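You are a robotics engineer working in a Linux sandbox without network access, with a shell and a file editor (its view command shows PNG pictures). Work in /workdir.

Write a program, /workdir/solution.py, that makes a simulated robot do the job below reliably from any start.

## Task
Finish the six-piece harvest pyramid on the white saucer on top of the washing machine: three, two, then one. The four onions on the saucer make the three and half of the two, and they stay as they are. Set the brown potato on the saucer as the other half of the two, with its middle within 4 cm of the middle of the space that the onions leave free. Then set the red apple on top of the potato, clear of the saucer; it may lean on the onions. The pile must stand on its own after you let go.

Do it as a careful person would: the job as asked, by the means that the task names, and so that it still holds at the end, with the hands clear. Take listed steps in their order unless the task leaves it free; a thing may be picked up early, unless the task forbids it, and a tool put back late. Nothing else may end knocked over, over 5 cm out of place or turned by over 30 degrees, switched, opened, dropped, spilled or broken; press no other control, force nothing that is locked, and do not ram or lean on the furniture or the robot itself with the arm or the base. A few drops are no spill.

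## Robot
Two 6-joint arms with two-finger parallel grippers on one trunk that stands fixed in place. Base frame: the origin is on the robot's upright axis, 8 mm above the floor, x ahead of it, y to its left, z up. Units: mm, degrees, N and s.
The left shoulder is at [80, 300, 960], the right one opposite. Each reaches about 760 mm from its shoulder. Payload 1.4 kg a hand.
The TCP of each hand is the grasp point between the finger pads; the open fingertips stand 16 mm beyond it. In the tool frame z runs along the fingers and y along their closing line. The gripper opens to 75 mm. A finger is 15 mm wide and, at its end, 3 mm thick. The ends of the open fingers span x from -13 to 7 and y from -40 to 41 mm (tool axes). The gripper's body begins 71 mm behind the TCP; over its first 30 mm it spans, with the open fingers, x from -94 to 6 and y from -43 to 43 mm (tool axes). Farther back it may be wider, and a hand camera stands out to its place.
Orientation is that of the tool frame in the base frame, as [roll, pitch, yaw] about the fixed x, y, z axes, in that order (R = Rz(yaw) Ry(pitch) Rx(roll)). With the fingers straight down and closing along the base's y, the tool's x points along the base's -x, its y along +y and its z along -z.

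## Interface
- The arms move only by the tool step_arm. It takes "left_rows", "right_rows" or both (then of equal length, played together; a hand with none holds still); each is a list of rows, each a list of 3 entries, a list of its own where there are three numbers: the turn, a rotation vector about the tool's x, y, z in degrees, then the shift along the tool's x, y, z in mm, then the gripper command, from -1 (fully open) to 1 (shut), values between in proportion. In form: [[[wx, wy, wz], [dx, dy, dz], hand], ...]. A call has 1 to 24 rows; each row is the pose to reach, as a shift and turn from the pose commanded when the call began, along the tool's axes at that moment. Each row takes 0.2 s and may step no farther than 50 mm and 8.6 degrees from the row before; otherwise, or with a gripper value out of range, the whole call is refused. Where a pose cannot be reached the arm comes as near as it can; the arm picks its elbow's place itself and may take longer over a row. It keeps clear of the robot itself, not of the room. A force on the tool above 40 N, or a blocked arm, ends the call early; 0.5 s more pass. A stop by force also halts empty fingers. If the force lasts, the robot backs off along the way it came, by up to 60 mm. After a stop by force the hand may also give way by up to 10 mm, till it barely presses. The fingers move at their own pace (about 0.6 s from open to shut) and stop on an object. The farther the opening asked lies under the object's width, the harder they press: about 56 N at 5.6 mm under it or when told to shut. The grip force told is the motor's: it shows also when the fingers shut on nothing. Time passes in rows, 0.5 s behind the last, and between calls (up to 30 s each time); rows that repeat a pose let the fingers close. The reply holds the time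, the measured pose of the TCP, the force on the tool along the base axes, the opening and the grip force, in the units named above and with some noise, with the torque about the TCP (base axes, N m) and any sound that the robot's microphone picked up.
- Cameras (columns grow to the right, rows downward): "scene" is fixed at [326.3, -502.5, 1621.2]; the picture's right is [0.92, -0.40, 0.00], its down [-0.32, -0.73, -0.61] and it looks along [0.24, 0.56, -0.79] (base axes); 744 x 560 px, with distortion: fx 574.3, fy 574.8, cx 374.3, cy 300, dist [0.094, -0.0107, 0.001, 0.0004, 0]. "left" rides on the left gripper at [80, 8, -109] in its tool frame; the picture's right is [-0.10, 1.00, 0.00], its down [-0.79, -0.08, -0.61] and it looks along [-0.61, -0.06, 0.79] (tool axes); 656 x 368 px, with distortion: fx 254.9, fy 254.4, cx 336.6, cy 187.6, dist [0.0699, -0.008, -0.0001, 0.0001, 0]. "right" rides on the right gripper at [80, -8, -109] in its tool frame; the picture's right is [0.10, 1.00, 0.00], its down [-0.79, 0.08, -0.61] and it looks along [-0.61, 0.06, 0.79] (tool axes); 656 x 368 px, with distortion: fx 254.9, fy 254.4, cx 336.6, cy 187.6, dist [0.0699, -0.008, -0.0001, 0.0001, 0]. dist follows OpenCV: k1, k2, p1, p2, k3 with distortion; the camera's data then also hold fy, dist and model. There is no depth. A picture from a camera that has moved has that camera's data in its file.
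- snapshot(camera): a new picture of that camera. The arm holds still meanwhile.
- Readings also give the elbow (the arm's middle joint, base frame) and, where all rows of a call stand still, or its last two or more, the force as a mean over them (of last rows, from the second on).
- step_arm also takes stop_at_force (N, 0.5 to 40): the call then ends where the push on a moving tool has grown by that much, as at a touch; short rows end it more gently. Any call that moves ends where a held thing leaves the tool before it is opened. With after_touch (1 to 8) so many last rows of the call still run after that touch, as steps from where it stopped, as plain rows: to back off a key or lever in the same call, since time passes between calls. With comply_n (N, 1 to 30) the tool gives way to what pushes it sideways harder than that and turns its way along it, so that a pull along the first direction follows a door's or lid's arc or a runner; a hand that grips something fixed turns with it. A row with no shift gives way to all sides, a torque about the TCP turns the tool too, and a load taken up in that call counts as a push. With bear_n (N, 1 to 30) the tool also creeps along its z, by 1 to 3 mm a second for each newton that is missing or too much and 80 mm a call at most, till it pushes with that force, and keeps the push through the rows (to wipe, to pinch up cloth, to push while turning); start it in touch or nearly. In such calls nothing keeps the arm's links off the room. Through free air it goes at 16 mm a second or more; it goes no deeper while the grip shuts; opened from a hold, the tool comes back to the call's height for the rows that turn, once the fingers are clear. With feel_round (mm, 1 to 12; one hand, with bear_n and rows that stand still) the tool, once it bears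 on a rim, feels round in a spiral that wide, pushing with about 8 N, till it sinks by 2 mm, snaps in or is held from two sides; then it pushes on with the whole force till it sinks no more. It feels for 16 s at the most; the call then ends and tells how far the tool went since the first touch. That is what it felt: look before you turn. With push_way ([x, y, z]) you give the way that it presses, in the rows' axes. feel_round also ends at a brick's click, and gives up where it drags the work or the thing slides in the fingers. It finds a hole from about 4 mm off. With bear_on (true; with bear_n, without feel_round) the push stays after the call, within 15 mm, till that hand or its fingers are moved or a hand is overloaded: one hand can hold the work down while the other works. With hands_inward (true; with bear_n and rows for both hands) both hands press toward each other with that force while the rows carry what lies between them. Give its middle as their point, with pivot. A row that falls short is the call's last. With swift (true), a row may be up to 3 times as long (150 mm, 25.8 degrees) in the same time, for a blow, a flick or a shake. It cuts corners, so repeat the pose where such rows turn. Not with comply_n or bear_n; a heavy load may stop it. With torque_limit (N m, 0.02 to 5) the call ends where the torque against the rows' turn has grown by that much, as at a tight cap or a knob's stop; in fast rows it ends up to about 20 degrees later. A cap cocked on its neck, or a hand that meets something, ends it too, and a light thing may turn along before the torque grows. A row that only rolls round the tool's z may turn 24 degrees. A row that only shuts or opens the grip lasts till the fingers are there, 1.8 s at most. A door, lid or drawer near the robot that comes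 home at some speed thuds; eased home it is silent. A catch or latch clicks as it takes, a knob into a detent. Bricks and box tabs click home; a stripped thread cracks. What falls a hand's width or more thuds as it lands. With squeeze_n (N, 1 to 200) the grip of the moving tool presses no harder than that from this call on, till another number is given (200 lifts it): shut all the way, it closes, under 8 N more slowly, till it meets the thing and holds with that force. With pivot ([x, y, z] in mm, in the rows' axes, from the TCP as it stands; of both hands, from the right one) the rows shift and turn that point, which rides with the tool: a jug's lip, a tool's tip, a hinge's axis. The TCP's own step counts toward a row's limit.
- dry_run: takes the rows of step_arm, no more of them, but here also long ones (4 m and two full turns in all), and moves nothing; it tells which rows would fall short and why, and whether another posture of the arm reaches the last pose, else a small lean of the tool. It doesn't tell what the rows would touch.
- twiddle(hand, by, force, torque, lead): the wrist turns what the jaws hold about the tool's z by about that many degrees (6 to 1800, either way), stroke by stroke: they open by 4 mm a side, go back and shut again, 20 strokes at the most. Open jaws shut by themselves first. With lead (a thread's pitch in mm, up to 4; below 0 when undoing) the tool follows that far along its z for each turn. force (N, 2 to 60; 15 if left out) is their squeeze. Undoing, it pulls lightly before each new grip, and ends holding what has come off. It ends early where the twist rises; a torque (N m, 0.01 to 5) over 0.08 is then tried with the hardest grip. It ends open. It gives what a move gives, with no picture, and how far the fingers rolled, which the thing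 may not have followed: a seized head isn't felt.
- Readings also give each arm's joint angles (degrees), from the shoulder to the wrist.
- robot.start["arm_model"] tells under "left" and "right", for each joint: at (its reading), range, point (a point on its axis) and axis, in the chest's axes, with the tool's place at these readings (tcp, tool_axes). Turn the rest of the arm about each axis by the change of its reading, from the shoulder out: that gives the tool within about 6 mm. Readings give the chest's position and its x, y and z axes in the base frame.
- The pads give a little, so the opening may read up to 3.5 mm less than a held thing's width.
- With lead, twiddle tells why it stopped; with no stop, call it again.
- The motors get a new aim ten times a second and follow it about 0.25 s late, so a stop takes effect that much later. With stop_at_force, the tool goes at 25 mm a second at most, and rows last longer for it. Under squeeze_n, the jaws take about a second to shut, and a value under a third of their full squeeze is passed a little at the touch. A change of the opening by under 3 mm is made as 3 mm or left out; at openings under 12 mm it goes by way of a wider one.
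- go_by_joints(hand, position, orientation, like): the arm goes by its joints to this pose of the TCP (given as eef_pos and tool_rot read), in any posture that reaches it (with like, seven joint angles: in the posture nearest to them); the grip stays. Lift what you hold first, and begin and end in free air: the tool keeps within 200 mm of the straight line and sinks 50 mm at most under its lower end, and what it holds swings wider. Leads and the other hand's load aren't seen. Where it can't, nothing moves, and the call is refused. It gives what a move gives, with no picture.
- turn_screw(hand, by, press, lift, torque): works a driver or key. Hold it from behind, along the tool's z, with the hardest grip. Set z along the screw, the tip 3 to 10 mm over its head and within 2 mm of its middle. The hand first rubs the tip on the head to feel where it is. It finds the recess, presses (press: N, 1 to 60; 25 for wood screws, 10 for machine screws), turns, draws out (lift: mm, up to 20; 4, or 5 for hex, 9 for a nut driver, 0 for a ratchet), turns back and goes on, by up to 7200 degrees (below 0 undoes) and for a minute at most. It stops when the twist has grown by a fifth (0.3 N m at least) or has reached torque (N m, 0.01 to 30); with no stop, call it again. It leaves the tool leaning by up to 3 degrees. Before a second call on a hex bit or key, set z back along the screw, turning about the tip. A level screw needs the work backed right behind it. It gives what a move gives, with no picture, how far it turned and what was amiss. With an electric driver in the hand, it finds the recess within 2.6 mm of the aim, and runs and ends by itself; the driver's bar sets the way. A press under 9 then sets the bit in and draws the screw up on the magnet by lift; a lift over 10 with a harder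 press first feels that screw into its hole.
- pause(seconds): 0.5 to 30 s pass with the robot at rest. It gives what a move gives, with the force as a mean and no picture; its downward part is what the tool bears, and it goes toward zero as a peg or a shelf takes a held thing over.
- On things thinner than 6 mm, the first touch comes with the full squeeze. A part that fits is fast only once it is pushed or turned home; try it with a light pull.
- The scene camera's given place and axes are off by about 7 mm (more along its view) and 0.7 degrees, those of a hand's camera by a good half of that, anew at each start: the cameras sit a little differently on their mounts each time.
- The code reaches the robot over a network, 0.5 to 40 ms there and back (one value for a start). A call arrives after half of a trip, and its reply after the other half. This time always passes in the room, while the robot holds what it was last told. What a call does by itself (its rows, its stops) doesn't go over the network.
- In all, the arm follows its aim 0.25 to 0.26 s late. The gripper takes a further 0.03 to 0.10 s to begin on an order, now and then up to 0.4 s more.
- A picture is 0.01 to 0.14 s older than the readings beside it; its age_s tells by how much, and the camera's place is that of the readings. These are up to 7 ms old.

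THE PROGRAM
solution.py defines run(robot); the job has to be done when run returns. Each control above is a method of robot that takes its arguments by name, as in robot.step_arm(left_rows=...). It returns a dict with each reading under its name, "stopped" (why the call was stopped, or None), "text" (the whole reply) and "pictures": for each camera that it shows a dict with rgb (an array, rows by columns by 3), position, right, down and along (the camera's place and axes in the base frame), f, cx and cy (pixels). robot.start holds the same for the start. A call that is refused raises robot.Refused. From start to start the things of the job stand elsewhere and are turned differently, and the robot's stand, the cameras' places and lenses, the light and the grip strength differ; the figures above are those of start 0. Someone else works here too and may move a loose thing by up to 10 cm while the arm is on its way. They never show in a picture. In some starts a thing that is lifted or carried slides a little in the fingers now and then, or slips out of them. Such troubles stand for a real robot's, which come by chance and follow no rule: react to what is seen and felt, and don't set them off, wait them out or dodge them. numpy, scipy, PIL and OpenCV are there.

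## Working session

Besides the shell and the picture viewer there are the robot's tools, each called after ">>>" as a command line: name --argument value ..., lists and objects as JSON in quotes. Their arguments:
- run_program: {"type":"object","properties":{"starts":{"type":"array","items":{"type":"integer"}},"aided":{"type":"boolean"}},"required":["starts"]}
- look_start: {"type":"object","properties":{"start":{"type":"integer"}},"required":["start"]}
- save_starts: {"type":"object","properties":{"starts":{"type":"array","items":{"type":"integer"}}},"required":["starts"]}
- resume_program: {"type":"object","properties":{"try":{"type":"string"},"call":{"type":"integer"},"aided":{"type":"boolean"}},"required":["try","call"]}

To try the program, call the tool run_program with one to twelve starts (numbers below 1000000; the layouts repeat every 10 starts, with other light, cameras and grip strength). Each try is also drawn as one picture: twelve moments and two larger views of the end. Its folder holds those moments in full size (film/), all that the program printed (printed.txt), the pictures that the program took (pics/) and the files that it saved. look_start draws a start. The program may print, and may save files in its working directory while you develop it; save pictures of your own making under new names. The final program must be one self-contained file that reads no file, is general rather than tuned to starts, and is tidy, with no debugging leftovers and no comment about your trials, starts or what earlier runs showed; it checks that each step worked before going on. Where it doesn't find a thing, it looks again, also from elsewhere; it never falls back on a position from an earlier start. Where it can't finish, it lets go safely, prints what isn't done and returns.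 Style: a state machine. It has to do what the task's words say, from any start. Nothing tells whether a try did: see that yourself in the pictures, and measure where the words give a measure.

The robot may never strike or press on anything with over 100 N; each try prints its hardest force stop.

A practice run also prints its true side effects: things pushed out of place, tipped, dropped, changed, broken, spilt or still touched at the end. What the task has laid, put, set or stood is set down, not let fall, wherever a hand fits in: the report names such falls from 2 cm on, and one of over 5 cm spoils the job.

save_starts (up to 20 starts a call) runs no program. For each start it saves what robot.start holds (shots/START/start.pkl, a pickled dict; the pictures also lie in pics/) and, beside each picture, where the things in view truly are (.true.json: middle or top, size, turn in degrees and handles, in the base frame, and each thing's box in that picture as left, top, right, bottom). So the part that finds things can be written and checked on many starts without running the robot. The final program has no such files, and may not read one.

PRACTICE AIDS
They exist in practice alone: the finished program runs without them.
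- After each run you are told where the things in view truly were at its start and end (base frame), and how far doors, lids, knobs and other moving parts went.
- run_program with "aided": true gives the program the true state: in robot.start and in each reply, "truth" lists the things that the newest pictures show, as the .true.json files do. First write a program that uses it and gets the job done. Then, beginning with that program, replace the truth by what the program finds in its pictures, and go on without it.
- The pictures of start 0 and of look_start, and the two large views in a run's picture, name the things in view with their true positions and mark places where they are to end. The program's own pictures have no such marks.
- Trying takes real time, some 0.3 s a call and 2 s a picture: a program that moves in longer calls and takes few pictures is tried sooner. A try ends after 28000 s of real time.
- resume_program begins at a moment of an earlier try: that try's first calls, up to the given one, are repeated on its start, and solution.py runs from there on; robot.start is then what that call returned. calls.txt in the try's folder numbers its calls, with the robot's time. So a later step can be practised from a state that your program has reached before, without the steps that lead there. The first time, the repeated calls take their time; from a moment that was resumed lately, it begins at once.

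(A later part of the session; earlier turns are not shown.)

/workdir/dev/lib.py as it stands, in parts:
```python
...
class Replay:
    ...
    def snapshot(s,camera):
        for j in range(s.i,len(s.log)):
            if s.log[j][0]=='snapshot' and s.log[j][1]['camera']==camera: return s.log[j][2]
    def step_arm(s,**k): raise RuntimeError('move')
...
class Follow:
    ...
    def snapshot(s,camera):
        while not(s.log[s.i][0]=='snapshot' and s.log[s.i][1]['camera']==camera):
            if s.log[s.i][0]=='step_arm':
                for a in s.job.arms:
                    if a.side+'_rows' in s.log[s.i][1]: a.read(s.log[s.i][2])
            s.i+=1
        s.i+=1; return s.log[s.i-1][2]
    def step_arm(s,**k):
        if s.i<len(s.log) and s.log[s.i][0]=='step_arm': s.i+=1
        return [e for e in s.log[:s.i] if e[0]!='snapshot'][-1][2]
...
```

>>> resume_program --try "030_start908275" --call 76 --aided true

```text
start 908275: the program ran to its end; ended at 89 s after 4 calls; force stops 0; side effects: apple on the floor; picture: runs/031_start908275/film.png
truly, at the start (base frame, mm): potato middle [651.0, 202.0, 880.0], turned 179.0 degrees; pot saucer middle [655.0, -25.0, 871.0], turned 2.0 degrees; apple middle [631.0, -276.0, 888.0], turned 29.0 degrees; washing machine power button middle [421.0, -291.0, 810.0], slid to -0.0 (shut 0.0, open 3.0); washing machine start button middle [421.0, -291.0, 764.0], slid to -0.0 (shut 0.0, open 3.0); detergent drawer middle [471.0, 155.0, 775.0], slid to 0.0 (shut 0.0, open 140.0); washing machine programme dial middle [402.0, -37.0, 785.0], turned to -0.0 degrees (shut 0.0, open 240.0); onion middle [622.0, -60.0, 912.0], turned 2.0 degrees; onion middle [674.0, -85.0, 912.0], turned 2.0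 degrees; onion middle [671.0, 36.0, 912.0], turned 2.0 degrees; onion middle [677.0, -24.0, 912.0], turned 2.0 degrees; walnut middle [780.0, 143.0, 873.0], turned 2.0 degrees
truly, at the end (base frame, mm): potato middle [599.0, 10.0, 908.0], turned 156.0 degrees; pot saucer middle [655.0, -25.0, 871.0], turned 2.0 degrees; apple middle [563.0, 521.0, 38.0], turned -93.0 degrees; onion middle [622.0, -59.0, 912.0], turned 1.0 degrees; onion middle [677.0, -24.0, 912.0], turned 2.0 degrees; onion middle [683.0, 35.0, 912.0], turned 6.0 degrees; onion middle [674.0, -84.0, 912.0], turned 1.0 degrees; walnut middle [780.0, 143.0, 873.0], turned 2.0 degrees; detergent drawer middle [471.0, 155.0, 775.0], slid to 0.0 (shut 0.0, open 140.0)
truly, parts that move: washing machine power button slides from 0 (shut) to 3 (open) mm: -0 at the start, -0 to -0 on the way, -0 at the end; washing machine start button slides from 0 (shut) to 3 (open) mm: -0 at the start, -0 to -0 on the way, -0 at the end; detergent drawer slides from 0 (shut) to 140 (open) mm: 0 at the start, 0 to 0 on the way, 0 at the end; washing machine programme dial turns from 0 (shut) to 240 (open) degrees: -0 at the start, -0 to -0 on the way, -0 at the end
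start 85.4 ('p', [599.0, 10.0, 908.0], 156.0, 0) ('a', [611.0, 99.0, 895.0], -6.0, 79) [593.1, 19.9, 979.7] [179.4, 56.2, -151.0] 74.8 [-3.2, -1.2, -1.9]
snap None ('p', [599.0, 10.0, 908.0], 156.0, 0) ('a', [606.0, 111.0, 899.0], -21.0, 94) None None None None
pause 87.0 ('p', [599.0, 10.0, 908.0], 156.0, 0) ('a', [562.0, 560.0, 44.0], -138.0, 90) [593.1, 19.9, 979.7] [179.4, 56.2, -151.0] 74.8 [-2.3, -1.5, -1.4]
pause 88.6 ('p', [599.0, 10.0, 908.0], 156.0, 0) ('a', [563.0, 521.0, 38.0], -93.0, 129) [593.1, 19.9, 979.7] [179.4, 56.2, -151.0] 74.8 [-2.6, -1.3, -1.0]
```

>>> resume_program --try "030_start908275" --call 75 --aided true

```text
start 908275: the program ran to its end; ended at 87 s after 4 calls; force stops 0; side effects: apple is still touched; picture: runs/032_start908275/film.png
truly, at the start (base frame, mm): potato middle [651.0, 202.0, 880.0], turned 179.0 degrees; pot saucer middle [655.0, -25.0, 871.0], turned 2.0 degrees; apple middle [631.0, -276.0, 888.0], turned 29.0 degrees; washing machine power button middle [421.0, -291.0, 810.0], slid to -0.0 (shut 0.0, open 3.0); washing machine start button middle [421.0, -291.0, 764.0], slid to -0.0 (shut 0.0, open 3.0); detergent drawer middle [471.0, 155.0, 775.0], slid to 0.0 (shut 0.0, open 140.0); washing machine programme dial middle [402.0, -37.0, 785.0], turned to -0.0 degrees (shut 0.0, open 240.0); onion middle [622.0, -60.0, 912.0], turned 2.0 degrees; onion middle [674.0, -85.0, 912.0], turned 2.0 degrees; onion middle [671.0, 36.0, 912.0], turned 2.0 degrees; onion middle [677.0, -24.0, 912.0], turned 2.0 degrees; walnut middle [780.0, 143.0, 873.0], turned 2.0 degrees
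truly, at the end (base frame, mm): potato middle [601.0, 12.0, 908.0], turned 153.0 degrees; pot saucer middle [655.0, -25.0, 871.0], turned 2.0 degrees; apple middle [603.0, 15.0, 963.0], turned 56.0 degrees; onion middle [622.0, -60.0, 912.0], turned 2.0 degrees; onion middle [671.0, 36.0, 912.0], turned 2.0 degrees; onion middle [677.0, -24.0, 912.0], turned 2.0 degrees; onion middle [674.0, -85.0, 912.0], turned 2.0 degrees; walnut middle [780.0, 143.0, 873.0], turned 2.0 degrees; detergent drawer middle [471.0, 155.0, 775.0], slid to 0.0 (shut 0.0, open 140.0)
truly, parts that move: washing machine power button slides from 0 (shut) to 3 (open) mm: -0 at the start, -0 to -0 on the way, -0 at the end; washing machine start button slides from 0 (shut) to 3 (open) mm: -0 at the start, -0 to -0 on the way, -0 at the end; detergent drawer slides from 0 (shut) to 140 (open) mm: 0 at the start, 0 to 0 on the way, 0 at the end; washing machine programme dial turns from 0 (shut) to 240 (open) degrees: -0 at the start, -0 to -0 on the way, -0 at the end
start 83.9 ('p', [601.0, 12.0, 908.0], 153.0, 0) ('a', [603.0, 15.0, 963.0], 56.0, 1) [593.1, 19.9, 979.9] [179.4, 56.2, -151.0] 62.8 [-4.5, -2.5, -1.8]
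snap None ('p', [601.0, 12.0, 908.0], 153.0, 0) ('a', [603.0, 15.0, 963.0], 56.0, 1) None None None None
pause 85.5 ('p', [601.0, 12.0, 908.0], 153.0, 0) ('a', [603.0, 15.0, 963.0], 56.0, 1) [593.1, 19.9, 979.9] [179.4, 56.2, -151.0] 62.8 [-3.4, -1.8, -1.2]
pause 87.0 ('p', [601.0, 12.0, 908.0], 153.0, 0) ('a', [603.0, 15.0, 963.0], 56.0, 1) [593.1, 19.9, 979.9] [179.4, 56.2, -151.0] 62.8 [-3.3, -2.2, -2.2]
```

```bash
cd /workdir && cat build.sh && cat dev/probe.py && ./build.sh final && cmp solution.py solution_final_b.py && echo same && wc -l solution.py
```

```text
#!/bin/bash
cd /workdir; if [ "$1" = final ]; then cat src/[1-5]*.py > solution.py; else cat src/[1-5]*.py dev/harness.py > solution.py; fi; python3 -m py_compile solution.py; wc -l solution.py
def show(r, tag):
    T = {t['name']: t for t in r.get('truth') or []}
    print(tag, r.get('t'), *[(n[0], T[n]['centre'], T[n]['yaw'], T[n]['tilt']) for n in ('potato', 'apple') if n in T],
          r.get('right_eef_pos'), r.get('right_tool_rot'), r.get('right_finger_gap'), r.get('right_contact_force'))
def run(robot):
    show(robot.start, 'start')
    show(robot.snapshot(camera='left'), 'snap'); robot.snapshot(camera='right')
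    for _ in range(2): show(robot.pause(seconds=1.0), 'pause')
1038 solution.py
same
1038 solution.py
```

```bash
cd /workdir && cat src/3_arm.py src/5_job.py
```

```text
# ---------------------------------------------------------------------------- the arms

FULL_GAP = 75.0
RELEASE_PLAY = 13.0  # the fingers open by no more than this among the onions
SQUEEZE = 20.0
DROOP = 3.5  # the soft arm points this much lower than it reads
LEAST_ELBOW = 27.0  # nearer to straight, the elbow no longer steers the hand
FRICTION_PLAY = np.array([0.15, 0.65, 0.45, 0.4, 0.2, 0.15])  # a joint trails its aim by this
LEAST_TRAVEL = np.array([0.08, 0.25, 0.12, 0.12, 0.08, 0.08])  # less is no change of direction
MOST_LEAD = 4.0  # a joint that trails by more has had its aim taken back by the robot
# The open finger at +y in tool axes: the edge that its camera sees, and the rest of its hull.
FINGER_EDGE = np.array([[-31, 37.5, -22], [-10.5, 37.5, 12], [4.8, 37.5, 16], [6.2, 39.9, 16],
                        [6.5, 44.9, -12.6], [6.5, 54.7, -36]])
FINGER_ROOT = np.array([[6, 62, -58], [6, 37.5, -58], [-45, 37.5, -58], [-45, 62, -58]])
PALM = lattice((1, 1, 1), 1) * [50, 62, 20] + [-44, 0, -82]
CAMERA = np.array([80.0, 0.0, -109.0])
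MOUNT_ERRORS = lattice((9, 9, 7.5), 0.75) * [1, 1, 2]  # in the camera's axes


class Halted(Exception):
    """A move ended early or was refused."""


class Linkage:
    """The kinematics of one arm."""

    def __init__(self, start, side):
        model = start["arm_model"][side]
        chest, origin = np.array(start["chest axes"]), np.array(start["chest position"])
        self.joints = [i for i, (low, high) in enumerate(model["range"]) if high > low]
        self.home = np.array(model["at"], float)[self.joints]
        self.low, self.high = (np.array(model["range"], float)[self.joints] + [4, -4]).T
        self.low[2] = LEAST_ELBOW
        self.points = np.array(model["point"])[self.joints] @ chest + origin
        self.hinges = np.array(model["axis"])[self.joints] @ chest
        self.tcp = np.array(model["tcp"]) @ chest + origin
        self.axes = (np.array(model["tool_axes"]) @ chest).T

    def forward(self, angles):
        """The TCP, the tool's axes and the Jacobian."""
        spin, shift, hinges, points = np.eye(3), np.zeros(3), [], []
        for hinge, point, change in zip(self.hinges, self.points, angles - self.home):
            hinges.append(spin @ hinge)
            points.append(spin @ point + shift)
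            spin = spin @ rotation(hinge * change)
            shift = points[-1] - spin @ point
        tcp = spin @ self.tcp + shift
        return tcp, spin @ self.axes, np.c_[np.radians(np.cross(hinges, tcp - points)), hinges].T

    def solve(self, tcp, axes, angles, slack=0.0):
        """The joint angles nearest to this pose, and by how much they miss it."""
        low, high = self.low - slack, self.high + slack
        scale = np.array([1, 1, 1, 3.5, 3.5, 3.5])
        for _ in range(25):
            now, now_axes, jacobian = self.forward(angles)
            error = np.r_[tcp - now, rotation_vector(axes @ now_axes.T)] * scale
            if length(error) < 0.1:
                break
            jacobian *= scale[:, None]
            for _ in range(3):  # leave out the joints that would go beyond their stops
                step = np.linalg.solve(jacobian.T @ jacobian + 0.01 * np.eye(6), jacobian.T @ error)
                jacobian *= np.where(step < 0, angles > low, angles < high)
            angles = np.clip(angles + step / max(1, np.abs(step).max() / 25), low, high)
        return angles, length(error)


class Arm:
    """One arm with its hand and camera. Places are those of the map."""

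    def __init__(self, robot, side):
        self.robot, self.side = robot, side
        self.outward = 1 if side == "left" else -1
        self.linkage = Linkage(robot.start, side)
        self.drift = np.zeros(3)  # from where the TCP is read to where it is in the map
        self.read(robot.start)
        self.aim = self.angles.copy()
        self.ways = np.zeros(6)
        self.grip = -1.0
        self.mount_scores = -1e-4 * length(MOUNT_ERRORS)

    @property
    def at(self):
        return self.tcp + self.drift

    @property
    def droop(self):
        return rotation(DROOP * heading(self.bearing(self.tcp) + 90))

    @property
    def holding(self):
        return self.grip == 1.0 and self.gap > 35

    def bearing(self, place):
        return azimuth_of(place - self.linkage.points[0])

    def read(self, reply):
        self.tcp = np.array(reply[self.side + "_eef_pos"], float)
        self.axes = Rotation.from_euler("xyz", reply[self.side + "_tool_rot"], True).as_matrix()
        self.gap = reply[self.side + "_finger_gap"]
        angles = np.array(reply[self.side + "_joint angles"], float)[self.linkage.joints]
        self.angles = self.linkage.solve(self.tcp, self.axes, angles, slack=11.0)[0]

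    def play(self, aims, **options):
        """Command these joint angles one after the other."""
        for first in range(0, len(aims), 24):
            batch = aims[first:first + 24]
            origin, axes, _ = self.linkage.forward(self.aim)
            rows = [[rotation_vector(axes.T @ turned).tolist(), ((tcp - origin) @ axes).tolist(),
                     self.grip] for tcp, turned, _ in map(self.linkage.forward, batch)]
            try:
                reply = self.robot.step_arm(**{self.side + "_rows": rows}, **options)
            except self.robot.Refused as refusal:
                raise Halted(str(refusal)) from refusal
            self.read(reply)
            if reply["stopped"]:
                self.aim = self.angles
                raise Halted(reply["stopped"])
            self.aim = self.angles + np.clip(batch[-1] - self.angles, -MOST_LEAD, MOST_LEAD)

    def move(self, poses, step=25.0):
        """Go straight through the poses, aiming ahead by what weight and friction take away."""
        lead = self.aim - self.angles
        place, axes, angles, mark, aims = self.at, self.axes, self.angles, self.angles, []
        for next_place, next_axes in poses:
            shift, turn = next_place - place, rotation_vector(next_axes @ axes.T)
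            count = int(max(length(shift) / step, length(turn) / 5)) + 1
            for part in np.arange(1, count + 1) / count:
                angles, _ = self.linkage.solve(place + part * shift - self.drift,
                                               rotation(part * turn) @ axes, angles)
                going = np.abs(angles - mark) > LEAST_TRAVEL
                ways = np.where(going, np.sign(angles - mark), self.ways)
                lead = lead + FRICTION_PLAY * (ways - self.ways)
                self.ways, mark = ways, np.where(going, angles, mark)
                aims.append(angles + lead)
            place, axes = next_place, next_axes
        self.play(aims)

    def settle(self, place, axes, step=12.0, tolerance=1.5):
        """Move, and correct until the readings agree."""
        for _ in range(4):
            self.move([(place, axes)], step)
            if np.all(np.abs(self.at - place) < np.array([1, 1, 2]) * tolerance):
                break
        if length(self.at - place) > 10 + tolerance:
            raise Halted("the hand does not get to its place")

    def open(self, gap=FULL_GAP):
        self.grip = max(-1.0, 1 - 2 * gap / FULL_GAP)
        self.play([self.aim])

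    def shut(self):
        self.grip = 1.0
        self.play([self.aim], squeeze_n=SQUEEZE)

    def touch_down(self, place, axes):
        """Sink toward the place until something bears the load, then stop pressing on it.

        Tells whether anything was met.
        """
        step, stalled = 2.5, 0.0
        for _ in range(40):
            height = self.at[2]
            below = np.r_[place[:2], height - step]
            if stalled:
                lower, _ = self.linkage.solve(below - self.drift, self.axes, self.angles, slack=5.0)
                self.play([self.aim + lower - self.angles])
            else:
                self.move([(below, axes)])
            stalled = 0.0 if height - self.at[2] > step / 2 else stalled + step
            wrist_yields = rotation_vector(axes.T @ self.axes)[1] < -1.3
            if stalled >= (5 if wrist_yields else 12 if self.at[2] < place[2] + 4 else 17):
                self.play([self.angles])
                return True
            if self.at[2] < place[2] - 25:
                break
        return False

    def look(self):
        """A view from the hand's camera, placed by its fingers and corrected for the droop."""
        view = View(self.robot.snapshot(camera=self.side)["pictures"][self.side], wobble=2.5)
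        if self.gap > FULL_GAP - 0.7:
            self.mount_scores += self.finger_contrast(view)
        view.eye += view.axes @ MOUNT_ERRORS[self.mount_scores.argmax()]
        self.hide_hand(view, self.tcp, self.axes)
        view.eye, view.axes = self.at + self.droop @ (view.eye - self.tcp), self.droop @ view.axes
        return view

    def hide_hand(self, view, place, axes, margin=0.0):
        finger = np.r_[FINGER_EDGE, FINGER_ROOT] - [0, (FULL_GAP - self.gap) / 2, 0]
        padding = margin * np.r_[np.eye(3), -np.eye(3)]
        for corners in (finger, finger * [1, -1, 1], PALM):
            view.hide(place + (corners[:, None] + padding).reshape(-1, 3) @ axes.T)

    def finger_contrast(self, view):
        """For each error of the camera's mount, the contrast along the open fingers' edges."""
        brightness, total = view.brightness, np.zeros(len(MOUNT_ERRORS))
        for mirror in ([1, 1, 1], [1, -1, 1]):
            corners = self.tcp + (FINGER_EDGE * mirror) @ self.axes.T
            for start, end in zip(corners, corners[1:]):
                points = np.linspace(start, end, int(length(end - start) / 2.5) + 2)
                normal = 1.3 * unit(view.project(end) - view.project(start))[::-1] * [1, -1]
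                places = view.project(points[:, None] - MOUNT_ERRORS @ view.axes.T)
                steps = pixels(brightness, places + normal) - pixels(brightness, places - normal)
                total += np.sqrt(np.abs(steps) + 0.02).sum(0)
        return total


# ---------------------------------------------------------------------------- the job

# Where the hands wait and look from: TCP for the left hand, inward turn and tilt.
LOOKOUTS = [((340, 270, 1100), 20, 43), ((300, 330, 1050), 0, 30), ((420, 240, 1130), 5, 46)]
# Where the load is checked on its way down: how far behind and above its goal.
HOVERS = {POTATO: [(45, 60), (12, 22)], APPLE: [(30, 28), (0, 13)]}
# How far beside, under and over its goal the load may be seen to rest when it is let go.
LANDINGS = {POTATO: (12, 12, 12), APPLE: (6, 20, 12)}
# Searches for the load: the doubt of its place, and the share of its outline that must show.
STILL_THERE = (1.2, 0.6)
ANYWHERE_IN_HAND = (7.0, 0.4)
LEAST_SCORES = {ONION: 0.42, APPLE: 1.0, POTATO: 1.0, NUT: 0.8}
MOST_VISITS = 14
MOST_RECOVERIES = 6


class Job:
    """The state machine. Each state is a method that returns the next one, or None at the end."""

    def __init__(self, robot):
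        self.robot = robot
        self.arms = [Arm(robot, "left"), Arm(robot, "right")]
        self.visits = Counter()
        self.lookout = 0
        self.views = []
        self.saucer = None
        self.things = {}
        self.transfer = None
        self.load = np.zeros(3)  # the held thing's middle in tool axes
        self.undone = "the potato is not on the saucer and the apple is not on it"
        self.trouble = "nothing"

    def run(self):
        state = self.unfold
        while state:
            self.visits[state] += 1
            if self.visits[state] > MOST_VISITS:
                state = self.give_up
            try:
                state = state()
            except Halted as halt:
                state = self.setback(f"a move ended early ({halt})", self.recover)

    # ------------------------------------------------------------------------ helpers

    def setback(self, trouble, state):
        self.trouble = trouble
        print("Setback:", trouble)
        return state

    def others(self, kind):
        return [*self.saucer.onions, *(t for t in self.things.values() if t.kind is not kind)]

    def idle_arm(self):
        return self.arms[self.transfer.arm is self.arms[0]]

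    def planner(self, kind):
        return Planner(self.saucer, self.others(kind))

    def scene_view(self):
        return View(self.robot.snapshot(camera="scene")["pictures"]["scene"], wobble=0.8)

    def park(self, arm):
        place, inward, tilt = LOOKOUTS[self.lookout % len(LOOKOUTS)]
        place = np.array(place) * [1, arm.outward, 1] + arm.drift
        if length(place - arm.at) > 30:
            rise = np.clip(place[2] - 60 - arm.at[2], 0, None)
            back = heading(arm.bearing(arm.at)) * arm.axes[2, 0] * rise / 2
            arm.move([(arm.at + rise * UP + back, arm.axes),
                      (place, tool_axes(-inward * arm.outward, tilt))])

    def find_onions(self, view):
        if self.saucer:
            onions, doubt = self.saucer.onions, (50, 50, 2)
        else:
            patterns = [[Thing(ONION, rotation(yaw * UP) @ (place * [1, mirror, 1]), 0.0)
                         for place in ONION_PATTERN]
                        for mirror in (1, -1) for yaw in range(0, 360, 10)]
            height = WASHER_HEIGHT + SAUCER_HEIGHT + ONION.half[2]
            within_reach = lattice((300, 400, 0), 8) + [620, 0, height]
            onions = best_match(patterns, within_reach, [view], [], LEAST_SCORES[ONION])
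            doubt = (15, 15, 6)
        fit = onions and view.fit(onions, [], doubt)
        return moved(onions, fit.shift, fit.turn * UP) if fit and fit.share > 0.25 else None

    def pinpoint(self, thing):
        """Enter the thing in the map, if the views show it near this place."""
        thing = locate(thing, self.views, self.others(thing.kind), (9, 9, 3), self.saucer.middle)
        if thing:
            self.things[thing.kind] = thing

    def search(self, kind):
        others = self.others(kind)
        yaws = range(0, 180, 45) if kind is POTATO else [0]
        match = best_match([[Thing(kind, np.zeros(3), yaw)] for yaw in yaws],
                           self.saucer.resting_places(kind), self.views, others, LEAST_SCORES[kind])
        if match:
            self.pinpoint(best_turned(match[0], self.views, others) if kind is POTATO else match[0])

    def held(self):
        arm, thing = self.transfer.arm, self.transfer.thing
        turn = rotation_vector(arm.axes @ self.transfer.pick_axes.T)[2]
        return Thing(thing.kind, arm.at + arm.axes @ self.load, thing.yaw + turn)

    def see_load(self, view, searches=(STILL_THERE, ANYWHERE_IN_HAND)):
        """Measure where the thing sits in the fingers. Tells whether it is there."""
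        for doubt, least_share in searches:
            fit = view.fit([self.held()], [], doubt, turn_doubt=20.0)
            if fit and fit.share > least_share:
                self.load = self.load + fit.shift @ self.transfer.arm.axes
                return True
        return False

    def under_load(self):
        return [self.things[POTATO]] if self.transfer.thing.kind is APPLE else []

    def pile_has_moved(self):
        """Whether the pile fits clearly better somewhere else than near its place in the map."""
        pile, shifts = [*self.saucer.onions, *self.under_load()], lattice((112, 112, 16), 8)
        scores = self.transfer.arm.look().scores(pile, shifts, [self.held()])
        return scores.max() > scores[length(shifts[:, :2]) < 35].max() + 0.07

    def anchor_on_pile(self, view, doubt):
        """Anchor the view on the pile, and on the potato above all if it is to bear the load."""
        held, below = self.held(), self.under_load()
        shift = anchor(view, [*self.saucer.onions, *below], [held], doubt)
        if shift is not None and below:
            shift = anchor(view, below, [*self.saucer.onions, held.shifted(shift)], 3.0)
        return shift is not None

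    def sight_goal(self, doubt):
        """Measure the load against the pile with both hands' cameras. Tells whether that worked."""
        arm = self.transfer.arm
        own, side = arm.look(), self.idle_arm().look()
        self.see_load(own)
        before_camera = (self.held().at - own.eye) @ own.axes
        covariance = seen = None
        if self.anchor_on_pile(own, doubt):
            arm.drift = arm.drift + own.eye + own.axes @ before_camera - self.held().at
            covariance = own.slack(self.held().at, self.transfer.goal)
        if self.anchor_on_pile(side, 22.0):
            arm.hide_hand(side, arm.at, arm.droop @ arm.axes, margin=6.0)
            held = self.held()
            seen = locate(held, [side], self.others(held.kind), 8.0, self.transfer.goal, covariance)
        if seen:
            arm.drift = arm.drift + seen.at - held.at
        return seen is not None or covariance is not None

    def hand_place(self, back=0.0, up=0.0):
        """Where the TCP is when the load is this far behind and above its goal."""
        axes = self.transfer.place_axes
        return (self.transfer.goal - axes @ self.load
                - back * heading(azimuth_of(axes[:, 2])) + up * UP)

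    def abandon(self, trouble):
        """Bring the load back to where it lay."""
        self.transfer = self.transfer._replace(
            goal=self.transfer.thing.at, place_axes=self.transfer.pick_axes, final=False)
        return self.setback(trouble, self.carry)

    # ------------------------------------------------------------------------ states

    def unfold(self):
        for arm in self.arms:
            arm.move([(arm.at + 130 * UP, tool_axes(-20 * arm.outward, 10))])
            arm.look()
        return self.survey

    def survey(self):
        """With the hands out of the way, map the saucer and the loose things."""
        for arm in self.arms:
            self.park(arm)
        views = [self.scene_view(), *(arm.look() for arm in self.arms)]
        # The hands' cameras judge distance poorly, so they make the map only as a last resort.
        mappers = views[:1] if self.lookout < len(LOOKOUTS) else views
        onions = next(filter(None, map(self.find_onions, mappers)), None)
        if onions is None:
            return self.setback("the onions are not to be seen", self.look_elsewhere)
        self.saucer = Saucer(onions)
        shifts = [anchor(view, onions, [], 25.0) for view in views]
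        self.views = [view for view, shift in zip(views, shifts) if shift is not None]
        if self.transfer is None and self.views == views:
            for arm in self.arms:  # sideways, the two hands' own errors cancel
                arm.drift = arm.drift + (shifts[1] + shifts[2]) * [0, 0.5, 0]
        potato, self.things = self.things.get(POTATO), {}
        if potato and self.saucer.fills_space(potato):
            self.pinpoint(potato)  # it may be half hidden by now
        for kind in (APPLE, POTATO, NUT):
            if kind not in self.things:
                self.search(kind)
        return self.decide

    def look_elsewhere(self):
        self.lookout += 1
        return self.survey if self.lookout < 2 * len(LOOKOUTS) else self.give_up

    def decide(self):
        """Judge the pile by the survey, and plan the step that is missing."""
        potato, apple = self.things.get(POTATO), self.things.get(APPLE)
        if potato is None:
            return self.setback("the potato is not to be seen", self.look_elsewhere)
        if not self.saucer.fills_space(potato):
            self.undone = "the potato is not in its place and the apple is not on it"
            thing, goal = potato, self.saucer.potato_place
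        else:
            self.undone = "the apple is not on the potato"
            thing, goal = apple, potato.at + (POTATO.half[2] + APPLE.half[2]) * UP
            if apple is None:
                return self.setback("the apple is not to be seen", self.look_elsewhere)
            if stands_on(apple, potato):
                print("The pyramid stands, and the hands are clear.")
                return None
        self.transfer = self.planner(thing.kind).transfer(self.arms, thing, goal, self.views)
        if self.transfer is None:
            return self.setback(f"no hand can reach the {thing.kind.name}", self.look_elsewhere)
        return self.approach

    def approach(self):
        """Close in on the thing, checking at each stop that it is still there."""
        arm, thing, axes = self.transfer[:3]
        place = grip_point(thing.at, axes)
        first = place - LOOK_DISTANCES[0] * axes[:, 2]
        above = np.r_[first[:2] - 20 * axes[:2, 2], self.saucer.top + 150]
        arm.move([(above, axes), (first, axes)])
        for back, doubt, limit in zip(LOOK_DISTANCES, (17.0, 7.0), (24.0, 13.0)):
            arm.settle(place - back * axes[:, 2], axes, step=20.0, tolerance=4.0)
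            shift = anchor(arm.look(), [thing], self.others(thing.kind), doubt, least_share=0.4)
            if shift is None:
                return self.setback(f"the {thing.kind.name} is no longer there", self.survey)
            if length(shift[:2]) > limit:
                arm.drift = arm.drift + shift / 3  # the hand may be off as well as the thing
                return self.setback(f"the {thing.kind.name} seems to have moved", self.survey)
            arm.drift = arm.drift + shift
        return self.grasp

    def grasp(self):
        arm, thing, axes = self.transfer[:3]
        place = grip_point(thing.at, axes)
        arm.settle(place - 35 * axes[:, 2], axes)
        arm.settle(place, axes, step=8.0)
        arm.shut()
        self.load = (thing.at - arm.at) @ arm.axes
        seen = arm.holding and self.see_load(arm.look(), [ANYWHERE_IN_HAND])
        if not seen or length(self.load) > 18:
            return self.setback(f"the {thing.kind.name} is not well in the hand", self.release)
        return self.swivel if np.array_equal(self.transfer.goal, thing.at) else self.carry

    def swivel(self):
        """Turn the potato where it lies. It is barely lifted, as a slantwise grip may lose it."""
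        arm, axes = self.transfer.arm, self.transfer.place_axes
        arm.move([(arm.at + 17 * UP, arm.axes), (self.hand_place(0, 20), axes)], step=7.0)
        arm.touch_down(self.hand_place(), axes)
        return self.release

    def carry(self):
        arm, kind = self.transfer.arm, self.transfer.thing.kind
        arm.move([(arm.at + 35 * UP - 12 * arm.axes[:, 2], arm.axes)], step=12.0)
        end = self.hand_place(*HOVERS[kind][0]) if self.transfer.final else self.hand_place(0, 22)
        if arm.holding:
            arm.move(self.planner(kind).carry_path(arm, kind, end, self.transfer.place_axes), 28.0)
        if not arm.holding:
            return self.setback(f"the {kind.name} slipped out", self.recover)
        if not self.transfer.final:
            return self.lower
        return self.abandon("the pile has been moved") if self.pile_has_moved() else self.align

    def align(self):
        """Bring the load over its goal by sight."""
        arm, kind, axes = self.transfer.arm, self.transfer.thing.kind, self.transfer.place_axes
        watcher = self.idle_arm()
        watcher.move([self.planner(kind).side_view(watcher, self.transfer)])
        for hover, doubt in zip(HOVERS[kind], ((17, 17, 8), 4.0)):
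            arm.settle(self.hand_place(*hover), axes, tolerance=3.0)
            if not arm.holding:
                return self.setback(f"the {kind.name} slipped out", self.recover)
            if not self.sight_goal(doubt):
                return self.abandon("the pile is not where it was")
        return self.lower

    def lower(self):
        """Set the load down by touch, and check where it rests before letting go."""
        arm, kind, axes = self.transfer.arm, self.transfer.thing.kind, self.transfer.place_axes
        arm.settle(self.hand_place(0, 12 if self.transfer.final else 20), axes, step=6.0)
        touched = arm.touch_down(self.hand_place(), axes)
        if not self.transfer.final:
            return self.release
        if touched:
            drift = arm.drift
            if kind is POTATO:
                self.see_load(arm.look())
            elif not self.sight_goal(2.5) or length((arm.drift - drift)[:2]) > 5.5:
                return self.abandon("the potato gave way under the apple")
            off = self.held().at - self.transfer.goal
            beside, under, over = LANDINGS[kind]
            if length(off[:2]) < beside and -under < off[2] < over:
                return self.release
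        arm.move([(arm.at + 22 * UP, axes)], step=8.0)
        return self.setback(f"the {kind.name} came down beside its place", self.align)

    def release(self):
        arm = self.transfer.arm
        arm.open(arm.gap + RELEASE_PLAY if arm.holding else FULL_GAP)
        arm.move([(arm.at - 60 * arm.axes[:, 2], arm.axes)], step=8.0)
        arm.open()
        return self.survey

    def recover(self):
        """After a halt or a slip: go on with what is still held, else clear the hands."""
        if self.visits[self.recover] > MOST_RECOVERIES:
            return self.give_up
        if self.transfer and self.transfer.arm.holding:
            return self.carry
        for arm in self.arms:
            if arm.grip > -1:
                arm.move([(arm.at - 50 * arm.axes[:, 2] + 20 * UP, arm.axes)], step=12.0)
                arm.open()
        return self.survey

    def give_up(self):
        try:
            for arm in self.arms:
                if arm.holding:
                    self.abandon(self.trouble)
                    for step in (self.carry, self.lower, self.release):
                        step()
                self.park(arm)
        except Halted as halt:
            print("The hands could not be cleared:", halt)
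        print(f"Not done: {self.undone}. Last trouble: {self.trouble}.")
        return None


def run(robot):
    Job(robot).run()
```

```bash
cd /workdir && ls runs | tail -20; sed -n '55,82p' runs/030_start908275/calls.txt | cut -c1-400; cat src/4_plan.py
```

```text
026_start983354
027_start501976
027_start89598
027_start983354
029_start89598
029_start983354
030_start126758
030_start157801
030_start245614
030_start27930
030_start371136
030_start458874
030_start582497
030_start69422
030_start694319
030_start730983
030_start812340
030_start908275
031_start908275
032_start908275
55 66.3 s step_arm
56 66.4 s snapshot
57 67.8 s step_arm
58 71.8 s step_arm
59 71.8 s snapshot
60 74.2 s step_arm
61 75.0 s step_arm
62 75.0 s snapshot
63 75.1 s snapshot
64 77.0 s step_arm
65 77.0 s snapshot
66 77.1 s snapshot
67 79.3 s step_arm
68 80.1 s step_arm
69 80.8 s step_arm
70 81.6 s step_arm
71 82.3 s step_arm
72 83.1 s step_arm
73 83.8 s step_arm
74 83.8 s snapshot
75 83.9 s snapshot
76 85.4 s step_arm
77 87.5 s step_arm
78 88.3 s step_arm
79 90.8 s step_arm
80 94.6 s step_arm
81 94.6 s snapshot
82 94.7 s snapshot
# ---------------------------------------------------------------------------- planning

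# One way of one hand. The tilt stays the same throughout, so that the thing comes down on the
# side that it lay on. final is False where it is only set on the washer's top to be taken anew.
Transfer = namedtuple("Transfer", "arm thing pick_axes goal place_axes final")

LOOK_DISTANCES = (105.0, 45.0)
GRIP_DEPTH = 4.0  # the thing's middle lies this far beyond the TCP
GRIP_RISE = 3.0  # and this far under it
CAMERA_MARGIN = 19.0
REACH_DOUBT = 25.0  # what seems this far out of reach may be within it, as the map may be off
SAFE_ASKEW = 22.0  # held more slantwise than this, the potato should not be carried far
# Spheres (x, y, z, radius) in tool axes that cover a shut finger, and the rest of the hand.
FINGER_SPHERES = np.array([[-3, 1, 10, 7], [-8, 2, -8, 12], [-14, 6, -32, 18], [-14, 14, -62, 22]])
BODY_SPHERES = np.array([[-44, 0, -100, 50], [-44, 0, -170, 50], [45, 0, -115, 14], [*CAMERA, 24]])


def grip_point(middle, axes):
    return middle - GRIP_DEPTH * axes[:, 2] + GRIP_RISE * UP


class Planner:
    """Chooses hands, grips and paths that keep clear of the saucer and of the other things."""

    def __init__(self, saucer, obstacles):
        self.saucer, self.obstacles = saucer, obstacles

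    def room(self, points, radii):
        distances = [length(points - t.at) - t.kind.half[0] for t in self.obstacles]
        return np.min(np.array([self.saucer.distance(points), *distances]) - radii)

    def hand_room(self, place, axes, gap):
        finger = FINGER_SPHERES + [0, gap / 2, 0, 0]
        spheres = np.r_[finger, finger * [1, -1, 1, 1], BODY_SPHERES]
        return self.room(place + spheres[:, :3] @ axes.T, spheres[:, 3])

    def stances(self, arm, middle, tilt, gap):
        """The azimuths from which the hand can be round a thing there, with their costs."""
        found, angles = [], arm.linkage.home
        for swing in np.arange(-64.0, 65.0, 8.0):
            azimuth = arm.bearing(middle) + swing
            axes = tool_axes(azimuth, tilt)
            place = grip_point(middle, axes)
            room = min(self.hand_room(place - back * axes[:, 2], axes, gap)
                       for back in (0, 20, *LOOK_DISTANCES))
            if room < 3 or (place + axes @ CAMERA)[2] < self.saucer.top + CAMERA_MARGIN:
                continue
            angles, miss = arm.linkage.solve(place - arm.drift, axes, angles)
            if miss < REACH_DOUBT:
                cost = max(0, 30 - room) ** 2 / 20 + max(0, 68 - angles[2]) ** 2 / 30
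                found.append((azimuth, cost + swing ** 2 / 200 + 10 * miss))
        return found

    def direct(self, arm, thing, goal, taker=None):
        """The best transfer by this hand and its cost, which is infinite if there is none.

        The taker is the hand that is to bring the thing on from the goal.
        """
        best = (np.inf, None)
        lengthwise = taker.bearing(goal) if taker else azimuth_of(goal - self.saucer.middle)
        for tilt in (25, 32, 40, 46, 51, 55, 58, 60):
            picks = self.stances(arm, thing.at, tilt, FULL_GAP)
            places = picks and self.stances(arm, goal, tilt, 2 * thing.kind.half[1] + RELEASE_PLAY)
            for pick, pick_cost in picks:
                for place, place_cost in places:
                    cost = pick_cost + place_cost + abs(tilt - 40) / 4
                    if thing.kind is POTATO:
                        askew = line_angle(thing.yaw, pick)
                        cost += askew ** 2 / 60 + (askew / 25) ** 4
                        cost += max(0, abs(askew) - SAFE_ASKEW) * length(goal - thing.at) / 40
                        cost += line_angle(place + askew, lengthwise) ** 2 / 200
                    if cost < best[0]:
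                        best = cost, Transfer(arm, thing, tool_axes(pick, tilt),
                                              goal, tool_axes(place, tilt), taker is None)
        return best

    def bare_spots(self, thing, views):
        """Places for the thing round the saucer that show neither an edge nor anything else."""
        disc = lattice((55, 55, 0), 3)
        disc = disc[length(disc) < 55] - thing.kind.half[2] * UP
        middle = self.saucer.middle + (thing.kind.half[2] - SAUCER_HEIGHT) * UP
        spots = [middle + (SAUCER_RADIUS + 80) * heading(azimuth) for azimuth in range(0, 360, 10)]
        return [spot for spot in spots if self.room(spot, thing.kind.half[0]) > 35
                and np.median([view.clutter(spot + disc) for view in views]) < 0.03]

    def transfer(self, arms, thing, goal, views):
        """The next transfer: to the goal, toward the other hand, or a turn on the spot."""
        options = [self.direct(arm, thing, goal) for arm in arms]
        least = min(cost for cost, _ in options)
        detours = [(arm, thing.at, arm) for arm in arms if thing.kind is POTATO]
        if least == np.inf or least > 25 and thing.kind is APPLE:
            spots = sorted(self.bare_spots(thing, views), key=lambda spot: max(
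                length(spot - arm.linkage.points[0]) for arm in arms))
            detours += [(giver, spot, taker)
                        for spot in spots[:2] for giver, taker in (arms, arms[::-1])]
        for giver, spot, taker in detours:
            cost, transfer = self.direct(giver, thing, spot, taker)
            if transfer:
                turn = rotation_vector(transfer.place_axes @ transfer.pick_axes.T)[2]
                onward, _ = self.direct(taker, Thing(thing.kind, spot, thing.yaw + turn), goal)
                options.append((cost + onward + 10, transfer))
        return min(options, key=lambda option: option[0])[1]

    def side_view(self, arm, transfer):
        """A pose from which this hand sees the other one's goal, from the side if it can."""
        for swing, back in ((90, 190), (90, 240), (80, 240), (70, 260), (60, 300), (45, 380)):
            azimuth = azimuth_of(transfer.place_axes[:, 2]) - arm.outward * swing
            place = transfer.goal - back * heading(azimuth)
            place[2] = self.saucer.top + 110 + back / 2
            axes = tool_axes(azimuth, 47)
            angles, miss = arm.linkage.solve(place - arm.drift, axes, arm.angles)
            if miss < 1 and angles[2] > 45:
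                break
        return place, axes

    def carry_path(self, arm, kind, end, end_axes):
        """Poses in a straight line to the end, as low as the things on the way allow."""
        turn = rotation_vector(end_axes @ arm.axes.T)
        parts = np.linspace(0, 1, int(length(end - arm.at) / 18) + 2)[1:]
        axes = [rotation(part * turn) @ arm.axes for part in parts]
        places = arm.at + parts[:, None] * (end - arm.at)
        places[:-1, 2] = min(arm.at[2], end[2])
        for place, turned in zip(places[:-1], axes):
            while min(self.hand_room(place, turned, arm.gap),
                      self.room(place - 5 * UP, np.mean(kind.half))) < 22:
                place += 4 * UP
        heights = places[:, 2]
        heights = np.max(heights - 18 * np.abs(parts - parts[:, None]) * len(parts), axis=1)
        places[:, 2] = np.minimum(np.maximum.accumulate(heights),
                                  np.maximum.accumulate(heights[::-1])[::-1])
        return [*zip(places, axes), (end, end_axes)]
```

```bash
cd /workdir && cat > dev/probe2.py <<'E'
import numpy as np
def show(r, tag):
    T = {t['name']: t for t in r.get('truth') or []}
    print(tag, r.get('t'), *[(n[0], T[n]['centre'], T[n]['yaw'], T[n]['tilt']) for n in ('potato', 'apple') if n in T],
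          r.get('right_eef_pos'), r.get('right_finger_gap'), r.get('right_grasp_force'))
Z=[[0,0,0],[0,0,0]]
def run(robot):
    r=robot.snapshot(camera='left'); show(r,'snap')
    print([(t['name'],t['centre'],t.get('size')) for t in r['truth']])
    gap=r['right_finger_gap']
    for g in (gap+3.1, gap+6.2, gap+9.3, 75):
        r=robot.step_arm(right_rows=[Z+[max(-1,1-2*g/75)]]); show(r,'open %.1f'%g)
        show(robot.pause(seconds=1.0),'pause')
E
cp dev/probe2.py solution.py
```

```text
(no output)
```

>>> resume_program --try "030_start908275" --call 75 --aided true

```text
start 908275: the program crashed; ended at 84 s after 1 calls; force stops 0; side effects: apple is still touched; picture: runs/033_start908275/film.png
truly, at the start (base frame, mm): potato middle [651.0, 202.0, 880.0], turned 179.0 degrees; pot saucer middle [655.0, -25.0, 871.0], turned 2.0 degrees; apple middle [631.0, -276.0, 888.0], turned 29.0 degrees; washing machine power button middle [421.0, -291.0, 810.0], slid to -0.0 (shut 0.0, open 3.0); washing machine start button middle [421.0, -291.0, 764.0], slid to -0.0 (shut 0.0, open 3.0); detergent drawer middle [471.0, 155.0, 775.0], slid to 0.0 (shut 0.0, open 140.0); washing machine programme dial middle [402.0, -37.0, 785.0], turned to -0.0 degrees (shut 0.0, open 240.0); onion middle [622.0, -60.0, 912.0], turned 2.0 degrees; onion middle [674.0, -85.0, 912.0], turned 2.0 degrees; onion middle [671.0, 36.0, 912.0], turned 2.0 degrees; onion middle [677.0, -24.0, 912.0], turned 2.0 degrees; walnut middle [780.0, 143.0, 873.0], turned 2.0 degrees
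truly, at the end (base frame, mm): potato middle [601.0, 12.0, 908.0], turned 153.0 degrees; pot saucer middle [655.0, -25.0, 871.0], turned 2.0 degrees; apple middle [603.0, 15.0, 963.0], turned 56.0 degrees; onion middle [622.0, -60.0, 912.0], turned 2.0 degrees; onion middle [671.0, 36.0, 912.0], turned 2.0 degrees; onion middle [677.0, -24.0, 912.0], turned 2.0 degrees; onion middle [674.0, -85.0, 912.0], turned 2.0 degrees; walnut middle [780.0, 143.0, 873.0], turned 2.0 degrees; detergent drawer middle [471.0, 155.0, 775.0], slid to 0.0 (shut 0.0, open 140.0)
truly, parts that move: washing machine power button slides from 0 (shut) to 3 (open) mm: -0 at the start, -0 to -0 on the way, -0 at the end; washing machine start button slides from 0 (shut) to 3 (open) mm: -0 at the start, -0 to -0 on the way, -0 at the end; detergent drawer slides from 0 (shut) to 140 (open) mm: 0 at the start, 0 to 0 on the way, 0 at the end; washing machine programme dial turns from 0 (shut) to 240 (open) degrees: -0 at the start, -0 to -0 on the way, -0 at the end
snap None ('p', [601.0, 12.0, 908.0], 153.0, 0) ('a', [603.0, 15.0, 963.0], 56.0, 1) None None None
[('potato', [601.0, 12.0, 908.0], [73.0, 52.0, 46.0]), ('pot saucer', [655.0, -25.0, 871.0], [184.0, 184.0, 28.0]), ('apple', [603.0, 15.0, 963.0], [68.0, 68.0, 62.0]), ('onion', [622.0, -60.0, 912.0], [60.0, 60.0, 54.0]), ('onion', [671.0, 36.0, 912.0], [60.0, 60.0, 54.0]), ('onion', [677.0, -24.0, 912.0], [60.0, 60.0, 54.0]), ('onion', [674.0, -85.0, 912.0], [60.0, 60.0, 54.0]), ('walnut', [780.0, 143.0, 873.0], [36.0, 32.0, 31.0]), ('detergent drawer', [471.0, 155.0, 775.0], None)]
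Traceback (most recent call last):
  File "solution.py", line 10, in run
    gap=r['right_finger_gap']
        ~^^^^^^^^^^^^^^^^^^^^
KeyError: 'right_finger_gap'
```

```bash
cd /workdir && sed -i "s/gap=r\['right_finger_gap'\]/gap=robot.pause(seconds=0.5)['right_finger_gap']/; /print(\[(t\['name'\]/d" dev/probe2.py && cp dev/probe2.py solution.py
```

```text
(no output)
```

>>> resume_program --try "030_start908275" --call 75 --aided true

```text
start 908275: the program ran to its end; ended at 95 s after 10 calls; force stops 0; side effects: apple on the floor; picture: runs/034_start908275/film.png
truly, at the start (base frame, mm): potato middle [651.0, 202.0, 880.0], turned 179.0 degrees; pot saucer middle [655.0, -25.0, 871.0], turned 2.0 degrees; apple middle [631.0, -276.0, 888.0], turned 29.0 degrees; washing machine power button middle [421.0, -291.0, 810.0], slid to -0.0 (shut 0.0, open 3.0); washing machine start button middle [421.0, -291.0, 764.0], slid to -0.0 (shut 0.0, open 3.0); detergent drawer middle [471.0, 155.0, 775.0], slid to 0.0 (shut 0.0, open 140.0); washing machine programme dial middle [402.0, -37.0, 785.0], turned to -0.0 degrees (shut 0.0, open 240.0); onion middle [622.0, -60.0, 912.0], turned 2.0 degrees; onion middle [674.0, -85.0, 912.0], turned 2.0 degrees; onion middle [671.0, 36.0, 912.0], turned 2.0 degrees; onion middle [677.0, -24.0, 912.0], turned 2.0 degrees; walnut middle [780.0, 143.0, 873.0], turned 2.0 degrees
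truly, at the end (base frame, mm): potato middle [600.0, 11.0, 908.0], turned 154.0 degrees; pot saucer middle [655.0, -25.0, 871.0], turned 2.0 degrees; apple middle [-457.0, 749.0, 38.0], turned 130.0 degrees; onion middle [621.0, -59.0, 912.0], turned 2.0 degrees; onion middle [677.0, -24.0, 912.0], turned 2.0 degrees; onion middle [687.0, 38.0, 912.0], turned 2.0 degrees; onion middle [674.0, -84.0, 912.0], turned 1.0 degrees; walnut middle [780.0, 143.0, 873.0], turned 2.0 degrees; detergent drawer middle [471.0, 155.0, 775.0], slid to 0.0 (shut 0.0, open 140.0)
truly, parts that move: washing machine power button slides from 0 (shut) to 3 (open) mm: -0 at the start, -0 to -0 on the way, -0 at the end; washing machine start button slides from 0 (shut) to 3 (open) mm: -0 at the start, -0 to -0 on the way, -0 at the end; detergent drawer slides from 0 (shut) to 140 (open) mm: 0 at the start, 0 to 0 on the way, 0 at the end; washing machine programme dial turns from 0 (shut) to 240 (open) degrees: -0 at the start, -0 to -0 on the way, -0 at the end
snap None ('p', [601.0, 12.0, 908.0], 153.0, 0) ('a', [603.0, 15.0, 963.0], 56.0, 1) None None None
open 65.9 86.2 ('p', [600.0, 11.0, 908.0], 154.0, 0) ('a', [633.0, 169.0, 892.0], -128.0, 97) [592.8, 20.2, 979.6] 65.8 0.1
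pause 87.8 ('p', [600.0, 11.0, 908.0], 154.0, 0) ('a', [231.0, 548.0, 42.0], 75.0, 138) [592.8, 20.2, 979.6] 65.8 0.0
open 69.0 88.5 ('p', [600.0, 11.0, 908.0], 154.0, 0) ('a', [-212.0, 689.0, 43.0], 96.0, 104) [593.2, 19.9, 980.7] 68.8 0.1
pause 90.0 ('p', [600.0, 11.0, 908.0], 154.0, 0) ('a', [-463.0, 746.0, 41.0], 133.0, 39) [593.2, 19.9, 980.7] 68.8 0.1
open 72.1 90.8 ('p', [600.0, 11.0, 908.0], 154.0, 0) ('a', [-457.0, 749.0, 38.0], 130.0, 51) [593.1, 20.1, 980.9] 71.8 0.1
pause 92.3 ('p', [600.0, 11.0, 908.0], 154.0, 0) ('a', [-457.0, 749.0, 38.0], 130.0, 51) [593.1, 20.1, 980.9] 71.8 0.1
open 75.0 93.6 ('p', [600.0, 11.0, 908.0], 154.0, 0) ('a', [-457.0, 749.0, 38.0], 130.0, 51) [593.1, 20.2, 980.9] 74.8 0.0
pause 95.1 ('p', [600.0, 11.0, 908.0], 154.0, 0) ('a', [-457.0, 749.0, 38.0], 130.0, 51) [593.1, 20.2, 980.9] 74.8 0.1
```

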